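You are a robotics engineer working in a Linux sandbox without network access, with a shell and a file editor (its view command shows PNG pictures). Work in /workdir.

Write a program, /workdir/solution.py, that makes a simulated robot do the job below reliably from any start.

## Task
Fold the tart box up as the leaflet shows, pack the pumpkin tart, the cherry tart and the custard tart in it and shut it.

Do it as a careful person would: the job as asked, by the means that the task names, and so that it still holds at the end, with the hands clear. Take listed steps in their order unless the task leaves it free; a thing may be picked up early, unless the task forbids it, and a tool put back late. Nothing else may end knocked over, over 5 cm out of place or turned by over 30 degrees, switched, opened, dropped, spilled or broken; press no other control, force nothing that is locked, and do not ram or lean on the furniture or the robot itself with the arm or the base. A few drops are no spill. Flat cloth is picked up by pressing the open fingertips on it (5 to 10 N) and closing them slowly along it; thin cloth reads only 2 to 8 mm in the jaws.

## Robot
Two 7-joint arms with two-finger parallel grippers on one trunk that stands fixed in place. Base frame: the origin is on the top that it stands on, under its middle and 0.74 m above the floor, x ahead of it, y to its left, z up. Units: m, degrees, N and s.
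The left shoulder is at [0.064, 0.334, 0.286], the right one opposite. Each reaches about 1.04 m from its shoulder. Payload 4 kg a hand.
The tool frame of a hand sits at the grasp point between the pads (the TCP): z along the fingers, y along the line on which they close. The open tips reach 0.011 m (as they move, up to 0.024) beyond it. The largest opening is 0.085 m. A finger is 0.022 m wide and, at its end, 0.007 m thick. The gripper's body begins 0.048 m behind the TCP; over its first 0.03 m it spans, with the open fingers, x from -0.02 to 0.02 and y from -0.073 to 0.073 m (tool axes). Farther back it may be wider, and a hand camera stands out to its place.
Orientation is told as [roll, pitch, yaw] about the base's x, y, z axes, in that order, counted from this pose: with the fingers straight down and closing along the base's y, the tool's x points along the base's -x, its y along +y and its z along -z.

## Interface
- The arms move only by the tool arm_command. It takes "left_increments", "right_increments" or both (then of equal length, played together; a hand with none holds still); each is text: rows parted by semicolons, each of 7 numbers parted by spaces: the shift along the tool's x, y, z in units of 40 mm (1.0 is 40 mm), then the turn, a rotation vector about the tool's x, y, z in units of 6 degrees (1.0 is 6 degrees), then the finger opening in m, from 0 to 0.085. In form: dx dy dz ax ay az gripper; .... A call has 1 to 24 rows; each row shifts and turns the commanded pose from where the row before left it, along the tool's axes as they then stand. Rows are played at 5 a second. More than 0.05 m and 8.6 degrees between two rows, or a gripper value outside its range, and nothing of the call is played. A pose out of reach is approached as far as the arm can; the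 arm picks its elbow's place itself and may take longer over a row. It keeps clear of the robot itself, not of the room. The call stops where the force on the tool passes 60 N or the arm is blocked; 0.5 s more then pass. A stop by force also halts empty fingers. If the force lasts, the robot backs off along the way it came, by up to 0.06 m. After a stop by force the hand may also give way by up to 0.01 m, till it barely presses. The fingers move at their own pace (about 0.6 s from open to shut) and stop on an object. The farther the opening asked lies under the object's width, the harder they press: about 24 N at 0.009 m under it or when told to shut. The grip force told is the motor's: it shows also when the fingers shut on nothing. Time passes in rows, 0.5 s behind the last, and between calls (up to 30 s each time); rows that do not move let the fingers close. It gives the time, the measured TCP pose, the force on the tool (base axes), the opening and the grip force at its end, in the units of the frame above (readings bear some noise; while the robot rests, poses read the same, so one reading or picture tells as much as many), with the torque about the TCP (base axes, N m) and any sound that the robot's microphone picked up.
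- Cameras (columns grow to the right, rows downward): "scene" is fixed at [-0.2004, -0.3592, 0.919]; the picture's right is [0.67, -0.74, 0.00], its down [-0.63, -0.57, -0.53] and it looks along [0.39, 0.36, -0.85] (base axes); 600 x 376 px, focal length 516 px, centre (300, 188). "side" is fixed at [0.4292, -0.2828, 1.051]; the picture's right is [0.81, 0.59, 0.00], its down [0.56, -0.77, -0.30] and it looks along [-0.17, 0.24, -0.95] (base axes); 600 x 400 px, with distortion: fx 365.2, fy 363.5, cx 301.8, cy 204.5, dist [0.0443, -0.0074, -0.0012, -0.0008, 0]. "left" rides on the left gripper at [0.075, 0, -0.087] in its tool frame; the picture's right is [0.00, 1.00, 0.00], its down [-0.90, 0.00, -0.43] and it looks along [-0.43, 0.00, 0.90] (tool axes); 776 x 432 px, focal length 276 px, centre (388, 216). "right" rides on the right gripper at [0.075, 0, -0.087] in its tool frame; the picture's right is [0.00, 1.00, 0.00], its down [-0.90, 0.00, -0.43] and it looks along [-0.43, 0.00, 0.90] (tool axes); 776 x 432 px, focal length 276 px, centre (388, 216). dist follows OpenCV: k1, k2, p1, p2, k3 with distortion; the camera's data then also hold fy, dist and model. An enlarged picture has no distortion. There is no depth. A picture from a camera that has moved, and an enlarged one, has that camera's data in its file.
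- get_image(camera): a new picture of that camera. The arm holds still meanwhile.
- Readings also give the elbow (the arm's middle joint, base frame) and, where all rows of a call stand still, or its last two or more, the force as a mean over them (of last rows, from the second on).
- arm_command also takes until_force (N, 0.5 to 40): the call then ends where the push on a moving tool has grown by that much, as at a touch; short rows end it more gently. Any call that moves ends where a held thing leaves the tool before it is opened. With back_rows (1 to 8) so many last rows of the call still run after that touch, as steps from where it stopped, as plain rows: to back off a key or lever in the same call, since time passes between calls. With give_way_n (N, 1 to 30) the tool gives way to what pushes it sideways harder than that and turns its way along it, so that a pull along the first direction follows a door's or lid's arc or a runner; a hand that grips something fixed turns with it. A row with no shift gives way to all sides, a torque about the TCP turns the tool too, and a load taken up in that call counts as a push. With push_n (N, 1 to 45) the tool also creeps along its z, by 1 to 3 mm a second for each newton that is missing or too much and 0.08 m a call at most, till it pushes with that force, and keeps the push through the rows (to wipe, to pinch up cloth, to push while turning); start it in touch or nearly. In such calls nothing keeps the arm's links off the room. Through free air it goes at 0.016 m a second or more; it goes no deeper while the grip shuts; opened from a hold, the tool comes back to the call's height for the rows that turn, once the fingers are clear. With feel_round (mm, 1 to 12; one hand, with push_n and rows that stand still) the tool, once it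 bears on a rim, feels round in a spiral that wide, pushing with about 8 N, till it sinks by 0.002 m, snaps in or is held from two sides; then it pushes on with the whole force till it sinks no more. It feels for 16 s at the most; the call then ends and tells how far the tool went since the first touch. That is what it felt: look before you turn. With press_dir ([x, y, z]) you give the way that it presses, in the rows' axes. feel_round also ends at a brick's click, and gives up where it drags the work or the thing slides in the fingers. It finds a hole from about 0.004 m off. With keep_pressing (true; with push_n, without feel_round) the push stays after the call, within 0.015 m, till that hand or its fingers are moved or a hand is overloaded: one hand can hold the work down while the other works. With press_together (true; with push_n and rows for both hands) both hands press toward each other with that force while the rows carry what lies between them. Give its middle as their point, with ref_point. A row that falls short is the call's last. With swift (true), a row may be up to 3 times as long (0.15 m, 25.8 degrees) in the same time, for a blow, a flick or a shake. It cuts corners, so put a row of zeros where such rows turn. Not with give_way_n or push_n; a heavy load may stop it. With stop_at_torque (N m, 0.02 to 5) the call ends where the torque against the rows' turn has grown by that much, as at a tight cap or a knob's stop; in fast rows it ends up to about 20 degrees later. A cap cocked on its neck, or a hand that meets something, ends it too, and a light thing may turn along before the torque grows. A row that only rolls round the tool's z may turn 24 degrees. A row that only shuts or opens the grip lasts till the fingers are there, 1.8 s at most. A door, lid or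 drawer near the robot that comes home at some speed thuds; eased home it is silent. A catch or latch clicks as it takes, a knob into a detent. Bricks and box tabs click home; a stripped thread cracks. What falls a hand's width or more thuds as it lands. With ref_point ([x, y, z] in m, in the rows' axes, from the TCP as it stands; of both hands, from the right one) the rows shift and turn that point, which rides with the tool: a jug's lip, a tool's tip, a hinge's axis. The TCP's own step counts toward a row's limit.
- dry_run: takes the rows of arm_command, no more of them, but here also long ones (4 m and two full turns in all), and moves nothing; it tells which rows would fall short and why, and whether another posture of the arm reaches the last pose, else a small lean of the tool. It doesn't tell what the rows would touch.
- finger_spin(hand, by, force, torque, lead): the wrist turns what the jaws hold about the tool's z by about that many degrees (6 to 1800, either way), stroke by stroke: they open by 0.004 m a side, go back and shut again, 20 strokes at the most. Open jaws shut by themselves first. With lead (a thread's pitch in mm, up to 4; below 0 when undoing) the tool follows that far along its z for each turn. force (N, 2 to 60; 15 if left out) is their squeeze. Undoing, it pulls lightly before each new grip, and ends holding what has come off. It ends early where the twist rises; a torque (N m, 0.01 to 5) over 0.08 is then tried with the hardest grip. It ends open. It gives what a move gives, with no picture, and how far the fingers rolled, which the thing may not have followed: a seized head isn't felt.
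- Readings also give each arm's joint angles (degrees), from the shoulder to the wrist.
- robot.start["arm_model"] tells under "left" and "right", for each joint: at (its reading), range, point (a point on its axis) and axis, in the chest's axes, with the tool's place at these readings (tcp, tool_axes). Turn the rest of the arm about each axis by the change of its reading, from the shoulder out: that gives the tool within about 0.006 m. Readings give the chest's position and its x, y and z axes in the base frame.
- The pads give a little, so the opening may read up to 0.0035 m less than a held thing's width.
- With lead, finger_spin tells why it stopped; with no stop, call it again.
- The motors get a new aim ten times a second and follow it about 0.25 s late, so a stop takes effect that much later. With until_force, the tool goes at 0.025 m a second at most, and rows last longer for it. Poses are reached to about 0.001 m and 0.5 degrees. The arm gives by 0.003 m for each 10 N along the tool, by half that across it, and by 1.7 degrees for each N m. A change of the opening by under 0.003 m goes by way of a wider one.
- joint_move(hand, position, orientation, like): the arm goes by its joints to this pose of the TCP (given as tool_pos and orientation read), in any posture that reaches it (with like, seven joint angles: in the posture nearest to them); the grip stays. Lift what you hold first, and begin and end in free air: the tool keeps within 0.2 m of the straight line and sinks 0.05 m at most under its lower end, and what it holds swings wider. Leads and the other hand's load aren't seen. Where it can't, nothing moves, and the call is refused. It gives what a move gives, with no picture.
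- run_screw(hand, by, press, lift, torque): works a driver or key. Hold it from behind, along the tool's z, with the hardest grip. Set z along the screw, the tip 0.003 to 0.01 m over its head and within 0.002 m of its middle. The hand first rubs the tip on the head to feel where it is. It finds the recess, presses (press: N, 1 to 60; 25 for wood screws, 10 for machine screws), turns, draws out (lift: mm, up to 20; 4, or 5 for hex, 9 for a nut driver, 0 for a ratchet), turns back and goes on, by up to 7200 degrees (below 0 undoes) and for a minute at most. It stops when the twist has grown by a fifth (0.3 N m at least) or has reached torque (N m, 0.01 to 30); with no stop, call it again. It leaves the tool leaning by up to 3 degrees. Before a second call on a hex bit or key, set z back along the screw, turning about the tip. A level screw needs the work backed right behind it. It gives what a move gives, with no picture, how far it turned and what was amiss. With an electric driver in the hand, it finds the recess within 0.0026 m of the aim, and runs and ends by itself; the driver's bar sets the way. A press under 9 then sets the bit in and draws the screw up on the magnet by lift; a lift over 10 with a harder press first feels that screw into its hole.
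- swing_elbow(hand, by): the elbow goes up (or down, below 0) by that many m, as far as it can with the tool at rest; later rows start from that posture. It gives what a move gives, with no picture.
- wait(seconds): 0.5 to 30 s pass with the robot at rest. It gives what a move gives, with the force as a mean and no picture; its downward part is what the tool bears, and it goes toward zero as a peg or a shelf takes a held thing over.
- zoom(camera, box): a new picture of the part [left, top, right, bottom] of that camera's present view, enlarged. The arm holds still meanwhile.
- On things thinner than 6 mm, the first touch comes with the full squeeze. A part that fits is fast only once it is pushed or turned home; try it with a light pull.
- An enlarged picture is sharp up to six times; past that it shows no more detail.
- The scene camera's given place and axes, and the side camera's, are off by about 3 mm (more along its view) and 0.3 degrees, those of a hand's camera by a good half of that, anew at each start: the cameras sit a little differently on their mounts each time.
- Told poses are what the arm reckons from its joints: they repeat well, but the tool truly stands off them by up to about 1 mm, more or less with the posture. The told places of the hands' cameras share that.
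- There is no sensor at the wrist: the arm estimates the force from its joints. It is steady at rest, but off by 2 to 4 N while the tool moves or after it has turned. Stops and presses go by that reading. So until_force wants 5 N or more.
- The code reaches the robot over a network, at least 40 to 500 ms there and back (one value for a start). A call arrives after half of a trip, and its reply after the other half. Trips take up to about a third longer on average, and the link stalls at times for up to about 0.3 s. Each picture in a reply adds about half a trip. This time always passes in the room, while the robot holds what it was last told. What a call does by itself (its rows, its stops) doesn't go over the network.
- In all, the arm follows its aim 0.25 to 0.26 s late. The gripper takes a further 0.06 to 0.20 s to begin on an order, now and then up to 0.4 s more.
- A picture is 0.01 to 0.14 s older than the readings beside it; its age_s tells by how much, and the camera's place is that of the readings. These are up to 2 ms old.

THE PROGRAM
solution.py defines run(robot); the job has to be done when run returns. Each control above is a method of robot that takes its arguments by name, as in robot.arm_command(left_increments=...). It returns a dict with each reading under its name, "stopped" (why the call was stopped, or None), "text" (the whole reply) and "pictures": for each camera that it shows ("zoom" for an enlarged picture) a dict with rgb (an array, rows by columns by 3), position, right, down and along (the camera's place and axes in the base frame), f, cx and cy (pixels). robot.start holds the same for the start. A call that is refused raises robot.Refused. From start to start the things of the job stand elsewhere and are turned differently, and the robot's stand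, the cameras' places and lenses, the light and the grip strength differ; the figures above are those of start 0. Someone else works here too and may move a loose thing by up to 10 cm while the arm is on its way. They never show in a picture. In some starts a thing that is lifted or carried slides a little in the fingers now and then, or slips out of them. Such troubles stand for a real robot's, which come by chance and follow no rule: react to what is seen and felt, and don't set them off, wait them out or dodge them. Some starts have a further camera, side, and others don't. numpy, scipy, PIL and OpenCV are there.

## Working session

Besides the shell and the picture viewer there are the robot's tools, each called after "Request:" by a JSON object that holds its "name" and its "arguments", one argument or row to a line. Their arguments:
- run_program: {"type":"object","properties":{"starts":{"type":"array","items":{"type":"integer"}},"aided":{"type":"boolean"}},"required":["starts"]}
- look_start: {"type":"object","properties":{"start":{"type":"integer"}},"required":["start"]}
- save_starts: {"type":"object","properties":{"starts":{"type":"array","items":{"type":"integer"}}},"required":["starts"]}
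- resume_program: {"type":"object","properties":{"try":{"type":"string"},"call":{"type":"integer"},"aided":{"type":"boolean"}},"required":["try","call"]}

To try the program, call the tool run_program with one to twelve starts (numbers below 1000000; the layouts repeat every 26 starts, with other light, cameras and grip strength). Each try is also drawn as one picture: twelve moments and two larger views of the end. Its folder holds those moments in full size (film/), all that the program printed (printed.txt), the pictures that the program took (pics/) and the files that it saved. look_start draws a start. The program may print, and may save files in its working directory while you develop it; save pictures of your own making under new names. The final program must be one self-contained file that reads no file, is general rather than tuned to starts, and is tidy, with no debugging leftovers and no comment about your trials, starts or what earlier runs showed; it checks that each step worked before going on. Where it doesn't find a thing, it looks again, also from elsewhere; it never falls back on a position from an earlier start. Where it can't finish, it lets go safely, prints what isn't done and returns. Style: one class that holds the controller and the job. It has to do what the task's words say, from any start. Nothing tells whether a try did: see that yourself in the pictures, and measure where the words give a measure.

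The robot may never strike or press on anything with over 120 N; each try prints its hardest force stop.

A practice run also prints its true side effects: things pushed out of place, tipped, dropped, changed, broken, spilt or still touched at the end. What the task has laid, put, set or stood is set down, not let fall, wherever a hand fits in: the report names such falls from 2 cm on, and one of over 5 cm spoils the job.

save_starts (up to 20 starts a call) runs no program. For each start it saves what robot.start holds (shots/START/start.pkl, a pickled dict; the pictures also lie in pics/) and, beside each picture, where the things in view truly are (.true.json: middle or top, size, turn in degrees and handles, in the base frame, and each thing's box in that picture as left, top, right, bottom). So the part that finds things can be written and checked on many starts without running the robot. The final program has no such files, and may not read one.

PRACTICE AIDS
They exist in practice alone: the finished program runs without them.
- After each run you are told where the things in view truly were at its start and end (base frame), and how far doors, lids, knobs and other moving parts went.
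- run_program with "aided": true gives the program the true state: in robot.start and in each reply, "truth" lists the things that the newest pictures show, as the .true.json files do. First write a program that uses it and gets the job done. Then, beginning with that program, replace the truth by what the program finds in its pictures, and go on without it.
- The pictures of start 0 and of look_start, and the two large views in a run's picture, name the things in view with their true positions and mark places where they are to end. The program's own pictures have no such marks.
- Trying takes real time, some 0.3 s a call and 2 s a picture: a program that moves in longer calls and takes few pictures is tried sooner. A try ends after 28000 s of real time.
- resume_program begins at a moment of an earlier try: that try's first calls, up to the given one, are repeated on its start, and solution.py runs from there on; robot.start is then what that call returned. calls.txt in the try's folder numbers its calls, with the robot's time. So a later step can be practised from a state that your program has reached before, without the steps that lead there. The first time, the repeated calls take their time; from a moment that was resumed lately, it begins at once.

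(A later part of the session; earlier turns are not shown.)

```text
truly, at the start (base frame, m): tart box middle [0.103, -0.159, 0.002], turned -91.0 degrees; pumpkin tart middle [0.185, 0.085, 0.019], turned 0.0 degrees; tart box inside top [0.104, -0.159, 0.003], turned -91.0 degrees; cherry tart middle [0.185, 0.171, 0.019], turned 0.0 degrees; custard tart middle [0.185, 0.257, 0.019], turned 0.0 degrees; tart box leaflet middle [0.55, -0.169, 0.133], turned -98.0 degrees; tart box lid flap middle [0.379, -0.166, 0.002], turned to 0.0 degrees (shut 90.0, open 0.0); tart box left lid wing middle [0.297, -0.069, 0.002], turned to 0.0 degrees (shut 90.0, open 0.0); tart box lid middle [0.292, -0.164, 0.002], turned to 0.0 degrees (shut 90.0, open 0.0); tart board middle [0.185, 0.171, 0.005], turned 0.0 degrees; tart box right lid wing middle [0.292, -0.259, 0.002], turned to 0.0 degrees (shut 90.0, open 0.0); tart box left back ear middle [0.202, -0.057, 0.002], turned to 0.0 degrees (shut 90.0, open 0.0); tart box back wall middle [0.2, -0.162, 0.002], turned to -0.0 degrees (shut 90.0, open 0.0)
truly, at the end (base frame, m): tart box middle [0.223, -0.117, 0.002], turned 149.0 degrees; pumpkin tart middle [0.177, -0.113, 0.012], turned -12.0 degrees; tart box inside top [0.222, -0.119, 0.003], turned 149.0 degrees; cherry tart middle [0.249, -0.155, 0.012], turned -151.0 degrees; custard tart middle [0.239, -0.094, 0.012], turned 0.0 degrees; tart box wall top middle [0.261, -0.054, 0.043], turned to 82.7 degrees (shut 90.0, open 0.0); tart box lid middle [0.221, -0.121, 0.04], turned to 91.2 degrees (shut 90.0, open 0.0); tart box lid flap middle [0.255, -0.063, 0.022], turned to 101.7 degrees (shut 90.0, open 0.0); tart box inner wall middle [0.259, -0.057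, 0.023], turned to 96.2 degrees (shut 90.0, open 0.0); tart box front wall middle [0.263, -0.051, 0.022], turned to 89.3 degrees (shut 90.0, open 0.0); tart box right front ear middle [0.211, -0.024, 0.022], turned to 89.5 degrees (shut 90.0, open 0.0); tart box left front ear middle [0.311, -0.084, 0.022], turned to 89.5 degrees (shut 90.0, open 0.0); tart box right lid wing middle [0.153, -0.078, 0.025], turned to 87.2 degrees (shut 90.0, open 0.0); tart box left lid wing middle [0.291, -0.16, 0.025], turned to 87.2 degrees (shut 90.0, open 0.0); tart box right side middle [0.151, -0.074, 0.022], turned to 89.2 degrees (shut 90.0, open 0.0); tart box left side middle [0.295, -0.161, 0.022], turned to 89.2 degrees (shut 90.0, open 0.0)
truly, parts that move: tart box lid flap turns from 90 (shut) to 0 (open) degrees: 0 at the start, -0.1 to 171.4 on the way, 101.7 at the end; tart box left lid wing turns from 90 (shut) to 0 (open) degrees: 0 at the start, 0 to 97.4 on the way, 87.2 at the end; tart box lid turns from 90 (shut) to 0 (open) degrees: 0 at the start, -0.7 to 91.2 on the way, 91.2 at the end; tart box right lid wing turns from 90 (shut) to 0 (open) degrees: 0 at the start, 0 to 93.7 on the way, 87.2 at the end; tart box left back ear turns from 90 (shut) to 0 (open) degrees: 0 at the start, -5.7 to 158.6 on the way, 89.8 at the end; tart box back wall turns from 90 (shut) to 0 (open) degrees: -0 at the start, -0.5 to 75.5 on the way, 43.5 at the end; tart box right back ear turns from 90 (shut) to 0 (open) degrees: 0 at the start, -3.2 to 163 on the way, 92.6 at the end; tart box right side turns from 90 (shut) to 0 (open) degrees: 0 at the start, 0 to 135.9 on the way, 89.2 at the end
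the back wall: the holding finger did not land on the card

start 199: the program ran to its end; ended at 832 s after 461 calls; force stops 0; side effects: none; picture: runs/095_start199/film.png
truly, at the start (base frame, m): tart box middle [0.173, 0.166, 0.002], turned 95.0 degrees; pumpkin tart middle [0.355, 0.462, 0.019], turned -164.0 degrees; tart box inside top [0.172, 0.166, 0.003], turned 95.0 degrees; cherry tart middle [0.379, 0.379, 0.019], turned -164.0 degrees; custard tart middle [0.403, 0.297, 0.019], turned -164.0 degrees; tart box leaflet middle [0.435, -0.112, 0.133], turned -130.0 degrees; tart box left front ear middle [0.281, 0.071, 0.002], turned to -0.0 degrees (shut 90.0, open 0.0); tart box inner wall middle [0.317, 0.179, 0.002], turned to 0.0 degrees (shut 90.0, open 0.0); tart box wall top middle [0.294, 0.177, 0.002], turned to -0.0 degrees (shut 90.0, open 0.0); tart box front wall middle [0.27, 0.175, 0.002], turned to -0.0 degrees (shut 90.0, open 0.0); tart box left side middle [0.182, 0.062, 0.002], turned to 0.0 degrees (shut 90.0, open 0.0); tart box right front ear middle [0.263, 0.279, 0.002], turned to -0.0 degrees (shut 90.0, open 0.0); tart box left back ear middle [0.086, 0.054, 0.002], turned to 0.0 degrees (shut 90.0, open 0.0); tart box right side middle [0.164, 0.27, 0.002], turned to 0.0 degrees (shut 90.0, open 0.0); tart board middle [0.379, 0.379, 0.005], turned -164.0 degrees; tart box back wall middle [0.076, 0.158, 0.002], turned to -0.0 degrees (shut 90.0, open 0.0)
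truly, at the end (base frame, m): tart box middle [0.223, 0.087, 0.002], turned 22.0 degrees; pumpkin tart middle [0.252, 0.12, 0.012], turned 99.0 degrees; tart box inside top [0.222, 0.088, 0.003], turned 22.0 degrees; custard tart middle [0.232, 0.064, 0.012], turned -172.0 degrees; tart box leaflet middle [0.435, -0.112, 0.133], turned -130.0 degrees; tart box wall top middle [0.25, 0.019, 0.043], turned to 84.1 degrees (shut 90.0, open 0.0); tart box left front ear middle [0.196, -0.003, 0.022], turned to 89.5 degrees (shut 90.0, open 0.0); tart box lid middle [0.221, 0.091, 0.04], turned to 91.5 degrees (shut 90.0, open 0.0); tart box front wall middle [0.251, 0.016, 0.022], turned to 89.3 degrees (shut 90.0, open 0.0); tart box inner wall middle [0.249, 0.022, 0.023], turned to 94.8 degrees (shut 90.0, open 0.0); tart box lid flap middle [0.246, 0.028, 0.021], turned to 99.0 degrees (shut 90.0, open 0.0); tart box right lid wing middle [0.296, 0.119, 0.024], turned to 87.2 degrees (shut 90.0, open 0.0); tart box right side middle [0.301, 0.118, 0.022], turned to 89.3 degrees (shut 90.0, open 0.0); tart box right front ear middle [0.304, 0.041, 0.022], turned to 89.5 degrees (shut 90.0, open 0.0); tart box right back ear middle [0.252, 0.177, 0.022], turned to 92.2 degrees (shut 90.0, open 0.0); tart box back wall middle [0.194, 0.158, 0.022], turned to 90.6 degrees (shut 90.0, open 0.0)
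truly, parts that move: tart box left front ear turns from 90 (shut) to 0 (open) degrees: -0 at the start, -4 to 151.9 on the way, 89.5 at the end; tart box inner wall turns from 90 (shut) to 0 (open) degrees: 0 at the start, 0 to 108.8 on the way, 94.8 at the end; tart box wall top turns from 90 (shut) to 0 (open) degrees: -0 at the start, -0 to 97.3 on the way, 84.1 at the end; tart box front wall turns from 90 (shut) to 0 (open) degrees: -0 at the start, -0.2 to 90 on the way, 89.3 at the end; tart box left side turns from 90 (shut) to 0 (open) degrees: 0 at the start, -0.1 to 136.2 on the way, 89.2 at the end; tart box right front ear turns from 90 (shut) to 0 (open) degrees: -0 at the start, -3.1 to 155 on the way, 89.5 at the end; tart box left back ear turns from 90 (shut) to 0 (open) degrees: 0 at the start, -3.9 to 159.5 on the way, 90.5 at the end; tart box right side turns from 90 (shut) to 0 (open) degrees: 0 at the start, 0 to 135.8 on the way, 89.3 at the end

start 201: the program ran to its end; ended at 1067 s after 502 calls; force stops 0; side effects: none; picture: runs/095_start201/film.png
truly, at the start (base frame, m): tart box middle [0.207, 0.198, 0.002], turned 148.0 degrees; pumpkin tart middle [0.465, 0.518, 0.019], turned 102.0 degrees; tart box inside top [0.206, 0.197, 0.003], turned 148.0 degrees; cherry tart middle [0.381, 0.499, 0.019], turned 102.0 degrees; custard tart middle [0.297, 0.481, 0.019], turned 102.0 degrees; tart box leaflet middle [0.416, -0.119, 0.133], turned -150.0 degrees; tart board middle [0.381, 0.499, 0.005], turned 102.0 degrees; tart box left back ear middle [0.245, 0.061, 0.002], turned to 0.0 degrees (shut 90.0, open 0.0); tart box left side middle [0.296, 0.143, 0.002], turned to 0.0 degrees (shut 90.0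, open 0.0); tart box left lid wing middle [0.187, -0.015, 0.002], turned to 0.0 degrees (shut 90.0, open 0.0); tart box left front ear middle [0.347, 0.228, 0.002], turned to -0.0 degrees (shut 90.0, open 0.0); tart box inner wall middle [0.282, 0.321, 0.002], turned to 0.0 degrees (shut 90.0, open 0.0); tart box back wall middle [0.156, 0.115, 0.002], turned to -0.0 degrees (shut 90.0, open 0.0); tart box wall top middle [0.27, 0.301, 0.002], turned to -0.0 degrees (shut 90.0, open 0.0); tart box lid middle [0.108, 0.037, 0.002], turned to 0.0 degrees (shut 90.0, open 0.0); tart box front wall middle [0.258, 0.281, 0.002], turned to -0.0 degrees (shut 90.0, open 0.0)
truly, at the end (base frame, m): tart box middle [0.386, 0.23, 0.002], turned 70.0 degrees; pumpkin tart middle [0.38, 0.273, 0.012], turned 53.0 degrees; tart box inside top [0.385, 0.23, 0.003], turned 70.0 degrees; cherry tart middle [0.351, 0.198, 0.012], turned 111.0 degrees; custard tart middle [0.411, 0.22, 0.012], turned 103.0 degrees; tart box wall top middle [0.455, 0.204, 0.043], turned to 81.9 degrees (shut 90.0, open 0.0); tart box lid middle [0.382, 0.231, 0.041], turned to 91.0 degrees (shut 90.0, open 0.0); tart box lid flap middle [0.445, 0.208, 0.023], turned to 102.1 degrees (shut 90.0, open 0.0); tart box inner wall middle [0.452, 0.205, 0.023], turned to 97.0 degrees (shut 90.0, open 0.0); tart box front wall middle [0.458, 0.203, 0.022], turned to 89.3 degrees (shut 90.0, open 0.0); tart box left lid wing middle [0.356, 0.155, 0.025], turned to 87.2 degrees (shut 90.0, open 0.0); tart box right lid wing middle [0.412, 0.306, 0.025], turned to 87.2 degrees (shut 90.0, open 0.0); tart box left side middle [0.357, 0.15, 0.022], turned to 89.1 degrees (shut 90.0, open 0.0); tart box right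 side middle [0.416, 0.309, 0.022], turned to 89.1 degrees (shut 90.0, open 0.0); tart box back wall middle [0.315, 0.256, 0.022], turned to 90.6 degrees (shut 90.0, open 0.0); tart box left back ear middle [0.297, 0.198, 0.022], turned to 90.0 degrees (shut 90.0, open 0.0)
truly, parts that move: tart box left back ear turns from 90 (shut) to 0 (open) degrees: 0 at the start, -2.4 to 158.5 on the way, 90 at the end; tart box left side turns from 90 (shut) to 0 (open) degrees: 0 at the start, 0 to 135.5 on the way, 89.1 at the end; tart box left lid wing turns from 90 (shut) to 0 (open) degrees: 0 at the start, -0.1 to 93.1 on the way, 87.2 at the end; tart box left front ear turns from 90 (shut) to 0 (open) degrees: -0 at the start, -2.4 to 153.5 on the way, 89.5 at the end; tart box inner wall turns from 90 (shut) to 0 (open) degrees: 0 at the start, 0 to 108.8 on the way, 97 at the end; tart box back wall turns from 90 (shut) to 0 (open) degrees: -0 at the start, -0.9 to 90.6 on the way, 90.6 at the end; tart box wall top turns from 90 (shut) to 0 (open) degrees: -0 at the start, -0 to 98.1 on the way, 81.9 at the end; tart box lid turns from 90 (shut) to 0 (open) degrees: 0 at the start, -0.9 to 91 on the way, 91 at the end
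the front wall: the inner wall did not go down

start 204: the program ran to its end; ended at 923 s after 480 calls; force stops 0; side effects: none; picture: runs/095_start204/film.png
truly, at the start (base frame, m): tart box middle [0.172, 0.139, 0.002], turned 79.0 degrees; pumpkin tart middle [0.446, -0.188, 0.019], turned 28.0 degrees; tart box inside top [0.171, 0.139, 0.003], turned 79.0 degrees; cherry tart middle [0.406, -0.112, 0.019], turned 28.0 degrees; custard tart middle [0.365, -0.036, 0.019], turned 28.0 degrees; tart board middle [0.406, -0.112, 0.005], turned 28.0 degrees; tart box inner wall middle [0.314, 0.11, 0.002], turned to 0.0 degrees (shut 90.0, open 0.0); tart box wall top middle [0.291, 0.115, 0.002], turned to -0.0 degrees (shut 90.0, open 0.0); tart box right front ear middle [0.29, 0.222, 0.002], turned to -0.0 degrees (shut 90.0, open 0.0); tart box front wall middle [0.268, 0.12, 0.002], turned to -0.0 degrees (shut 90.0, open 0.0); tart box left front ear middle [0.249, 0.017, 0.002], turned to -0.0 degrees (shut 90.0, open 0.0); tart box right side middle [0.193, 0.241, 0.002], turned to 0.0 degrees (shut 90.0, open 0.0)
truly, at the end (base frame, m): tart box middle [0.288, 0.113, 0.002], turned -154.0 degrees; pumpkin tart middle [0.26, 0.077, 0.012], turned -47.0 degrees; tart box inside top [0.289, 0.111, 0.003], turned -154.0 degrees; cherry tart middle [0.333, 0.115, 0.012], turned -46.0 degrees; custard tart middle [0.275, 0.139, 0.012], turned -37.0 degrees; tart box wall top middle [0.256, 0.179, 0.043], turned to 81.6 degrees (shut 90.0, open 0.0); tart box lid middle [0.29, 0.109, 0.041], turned to 90.7 degrees (shut 90.0, open 0.0); tart box lid flap middle [0.26, 0.17, 0.023], turned to 100.2 degrees (shut 90.0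, open 0.0); tart box inner wall middle [0.258, 0.175, 0.023], turned to 97.3 degrees (shut 90.0, open 0.0); tart box front wall middle [0.255, 0.182, 0.022], turned to 89.3 degrees (shut 90.0, open 0.0); tart box left front ear middle [0.309, 0.204, 0.022], turned to 89.5 degrees (shut 90.0, open 0.0); tart box left lid wing middle [0.361, 0.146, 0.025], turned to 87.1 degrees (shut 90.0, open 0.0); tart box right lid wing middle [0.217, 0.076, 0.025], turned to 87.2 degrees (shut 90.0, open 0.0); tart box left side middle [0.364, 0.15, 0.022], turned to 89.1 degrees (shut 90.0, open 0.0); tart box right side middle [0.212, 0.076, 0.022], turned to 89.1 degrees (shut 90.0, open 0.0); tart box back wall middle [0.322, 0.044, 0.022], turned to 90.6 degrees (shut 90.0, open 0.0)
truly, parts that move: tart box inner wall turns from 90 (shut) to 0 (open) degrees: 0 at the start, 0 to 109 on the way, 97.3 at the end; tart box wall top turns from 90 (shut) to 0 (open) degrees: -0 at the start, -0 to 97.6 on the way, 81.6 at the end; tart box right front ear turns from 90 (shut) to 0 (open) degrees: -0 at the start, -0.6 to 153.6 on the way, 89.5 at the end; tart box front wall turns from 90 (shut) to 0 (open) degrees: -0 at the start, -0.1 to 90 on the way, 89.3 at the end; tart box left front ear turns from 90 (shut) to 0 (open) degrees: -0 at the start, -3.4 to 155 on the way, 89.5 at the end; tart box right side turns from 90 (shut) to 0 (open) degrees: 0 at the start, 0 to 134.4 on the way, 89.1 at the end; tart box left side turns from 90 (shut) to 0 (open) degrees: 0 at the start, -0.1 to 136 on the way, 89.1 at the end; tart box right back ear turns from 90 (shut) to 0 (open) degrees: 0 at the start, -0.6 to 161.5 on the way, 92.1 at the end

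start 206: the program ran to its end; ended at 491 s after 239 calls; force stops 0; side effects: none; picture: runs/095_start206/film.png
truly, at the start (base frame, m): tart box middle [0.153, 0.198, 0.002], turned -146.0 degrees; pumpkin tart middle [0.438, 0.472, 0.019], turned 156.0 degrees; tart box inside top [0.154, 0.196, 0.003], turned -146.0 degrees; cherry tart middle [0.403, 0.393, 0.019], turned 156.0 degrees; custard tart middle [0.368, 0.315, 0.019], turned 156.0 degrees; tart box leaflet middle [0.463, -0.077, 0.133], turned -129.0 degrees; tart box left lid wing middle [0.339, 0.091, 0.002], turned to 0.0 degrees (shut 90.0, open 0.0); tart box lid middle [0.258, 0.041, 0.002], turned to 0.0 degrees (shut 90.0, open 0.0); tart box lid flap middle [0.307, -0.032, 0.002], turned to 0.0 degrees (shut 90.0, open 0.0); tart box left back ear middle [0.293, 0.176, 0.002], turned to 0.0 degrees (shut 90.0, open 0.0); tart board middle [0.403, 0.393, 0.005], turned 156.0 degrees; tart box back wall middle [0.207, 0.117, 0.002], turned to -0.0 degrees (shut 90.0, open 0.0); tart box right lid wing middle [0.181, -0.015, 0.002], turned to 0.0 degrees (shut 90.0, open 0.0); tart box left side middle [0.24, 0.256, 0.002], turned to 0.0 degrees (shut 90.0, open 0.0); tart box right back ear middle [0.12, 0.059, 0.002], turned to 0.0 degrees (shut 90.0, open 0.0); tart box left front ear middle [0.184, 0.338, 0.002], turned to -0.0 degrees (shut 90.0, open 0.0)
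truly, at the end (base frame, m): tart box middle [0.223, 0.075, 0.002], turned 155.0 degrees; pumpkin tart middle [0.438, 0.472, 0.019], turned 156.0 degrees; tart box inside top [0.223, 0.073, 0.003], turned 155.0 degrees; cherry tart middle [0.403, 0.393, 0.019], turned 156.0 degrees; custard tart middle [0.368, 0.315, 0.019], turned 156.0 degrees; tart box inner wall middle [0.26, 0.152, 0.052], turned to 37.2 degrees (shut 90.0, open 0.0); tart box wall top middle [0.267, 0.167, 0.036], turned to 53.5 degrees (shut 90.0, open 0.0); tart box right back ear middle [0.135, 0.037, 0.025], turned to 93.6 degrees (shut 90.0, open 0.0); tart box left front ear middle [0.312, 0.116, 0.026], turned to 86.2 degrees (shut 90.0, open 0.0); tart box front wall middle [0.262, 0.156, 0.017], turned to 50.1 degrees (shut 90.0, open 0.0); tart box right front ear middle [0.199, 0.168, 0.026], turned to 88.3 degrees (shut 90.0, open 0.0); tart box left back ear middle [0.25, -0.019, 0.026], turned to 90.7 degrees (shut 90.0, open 0.0); tart box right side middle [0.145, 0.112, 0.022], turned to 81.1 degrees (shut 90.0, open 0.0); tart box left side middle [0.302, 0.037, 0.022], turned to 80.4 degrees (shut 90.0, open 0.0); tart box back wall middle [0.182, -0.013, 0.002], turned to 0.2 degrees (shut 90.0, open 0.0); tart box lid middle [0.142, -0.096, 0.002], turned to -0.2 degrees (shut 90.0, open 0.0)
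truly, parts that move: tart box left lid wing turns from 90 (shut) to 0 (open) degrees: 0 at the start, 0 to 0 on the way, 0 at the end; tart box lid turns from 90 (shut) to 0 (open) degrees: 0 at the start, -0.3 to 0.1 on the way, -0.2 at the end; tart box lid flap turns from 90 (shut) to 0 (open) degrees: 0 at the start, 0 to 0 on the way, -0 at the end; tart box left back ear turns from 90 (shut) to 0 (open) degrees: 0 at the start, -1.1 to 158.2 on the way, 90.7 at the end; tart box back wall turns from 90 (shut) to 0 (open) degrees: -0 at the start, -0.2 to 0.4 on the way, 0.2 at the end; tart box right lid wing turns from 90 (shut) to 0 (open) degrees: 0 at the start, 0 to 0.2 on the way, 0.2 at the end; tart box left side turns from 90 (shut) to 0 (open) degrees: 0 at the start, 0 to 134.8 on the way, 80.4 at the end; tart box right back ear turns from 90 (shut) to 0 (open) degrees: 0 at the start, -3.2 to 163.8 on the way, 93.6 at the end
the front wall: the inner wall did not go down
the front wall: the box did not come to a place with room
the front wall: the box did not come to a place with room
the front wall: the box did not come to a place with room
the front wall: the box did not come to a place with room
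the front wall: the box did not come to a place with room
the front wall: the box did not come to a place with room
the front wall: the box did not come to a place with room
Not done: the front wall, the left wing, the right wing, the flap, the back wall, the lid, the pumpkin tart, the cherry tart, the custard tart, the wings, the lid shut

start 207: the program ran to its end; ended at 1095 s after 490 calls; force stops 0; side effects: none; picture: runs/095_start207/film.png
truly, at the start (base frame, m): tart box middle [0.209, 0.102, 0.002], turned -34.0 degrees; pumpkin tart middle [0.232, -0.26, 0.019], turned -124.0 degrees; tart box inside top [0.21, 0.103, 0.003], turned -34.0 degrees; cherry tart middle [0.303, -0.308, 0.019], turned -124.0 degrees; custard tart middle [0.374, -0.356, 0.019], turned -124.0 degrees; tart board middle [0.303, -0.308, 0.005], turned -124.0 degrees; tart box right back ear middle [0.35, 0.123, 0.002], turned to 0.0 degrees (shut 90.0, open 0.0); tart box right side middle [0.296, 0.043, 0.002], turned to 0.0 degrees (shut 90.0, open 0.0); tart box right lid wing middle [0.396, 0.207, 0.002], turned to 0.0 degrees (shut 90.0, open 0.0); tart box right front ear middle [0.24, -0.039, 0.002], turned to -0.0 degrees (shut 90.0, open 0.0); tart box back wall middle [0.264, 0.182, 0.002], turned to -0.0 degrees (shut 90.0, open 0.0)
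truly, at the end (base frame, m): tart box middle [0.349, 0.032, 0.002], turned 16.0 degrees; pumpkin tart middle [0.384, 0.059, 0.012], turned -129.0 degrees; tart box inside top [0.349, 0.034, 0.003], turned 16.0 degrees; cherry tart middle [0.301, 0.041, 0.012], turned -130.0 degrees; custard tart middle [0.356, 0.008, 0.012], turned 22.0 degrees; tart box wall top middle [0.37, -0.038, 0.043], turned to 83.3 degrees (shut 90.0, open 0.0); tart box lid middle [0.348, 0.037, 0.04], turned to 91.1 degrees (shut 90.0, open 0.0); tart box lid flap middle [0.367, -0.028, 0.023], turned to 102.2 degrees (shut 90.0, open 0.0); tart box inner wall middle [0.369, -0.035, 0.023], turned to 95.7 degrees (shut 90.0, open 0.0); tart box front wall middle [0.371, -0.041, 0.022], turned to 89.3 degrees (shut 90.0, open 0.0); tart box right front ear middle [0.426, -0.022, 0.022], turned to 89.5 degrees (shut 90.0, open 0.0); tart box left front ear middle [0.313, -0.054, 0.022], turned to 89.5 degrees (shut 90.0, open 0.0); tart box right lid wing middle [0.426, 0.057, 0.025], turned to 87.2 degrees (shut 90.0, open 0.0); tart box left lid wing middle [0.272, 0.012, 0.025], turned to 87.2 degrees (shut 90.0, open 0.0); tart box right side middle [0.43, 0.056, 0.022], turned to 89.2 degrees (shut 90.0, open 0.0); tart box left side middle [0.268, 0.009, 0.022], turned to 89.3 degrees (shut 90.0, open 0.0)
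truly, parts that move: tart box right back ear turns from 90 (shut) to 0 (open) degrees: 0 at the start, -5.7 to 159.5 on the way, 91 at the end; tart box right side turns from 90 (shut) to 0 (open) degrees: 0 at the start, 0 to 137.1 on the way, 89.2 at the end; tart box right lid wing turns from 90 (shut) to 0 (open) degrees: 0 at the start, 0 to 98.8 on the way, 87.2 at the end; tart box right front ear turns from 90 (shut) to 0 (open) degrees: -0 at the start, -5.7 to 156.1 on the way, 89.5 at the end; tart box back wall turns from 90 (shut) to 0 (open) degrees: -0 at the start, -0.4 to 63.4 on the way, 42.6 at the end; tart box lid turns from 90 (shut) to 0 (open) degrees: 0 at the start, -0.8 to 91.1 on the way, 91.1 at the end; tart box lid flap turns from 90 (shut) to 0 (open) degrees: 0 at the start, -0.2 to 171.3 on the way, 102.2 at the end; tart box left lid wing turns from 90 (shut) to 0 (open) degrees: 0 at the start, 0 to 93.4 on the way, 87.2 at the end
the front wall: the inner wall did not go down
the cherry tart: the box is not where it was
```

```bash
cd /workdir; cp -r src /tmp/src_095 2>/dev/null; cmp solution.py runs/095_start182/solution.py && echo same; wc solution.py; ls runs | tail -14; ls runs/095_start199 runs/095_start199/film; ls src
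```

```text
same
  1813  12343 103180 solution.py
093_start164
094_start164
095_start182
095_start183
095_start186
095_start189
095_start190
095_start193
095_start197
095_start199
095_start201
095_start204
095_start206
095_start207
runs/095_start199:
calls.txt
film
film.png
pics
printed.txt
solution.py

runs/095_start199/film:
00_0s.png
01_61s.png
02_103s.png
03_128s.png
04_171s.png
05_215s.png
06_290s.png
07_360s.png
08_445s.png
09_557s.png
10_688s.png
11_832s.png
a_head.py
b_ctl.py
c_plan.py
d_see.py
e_look.py
f_job.py
z_run.py
```

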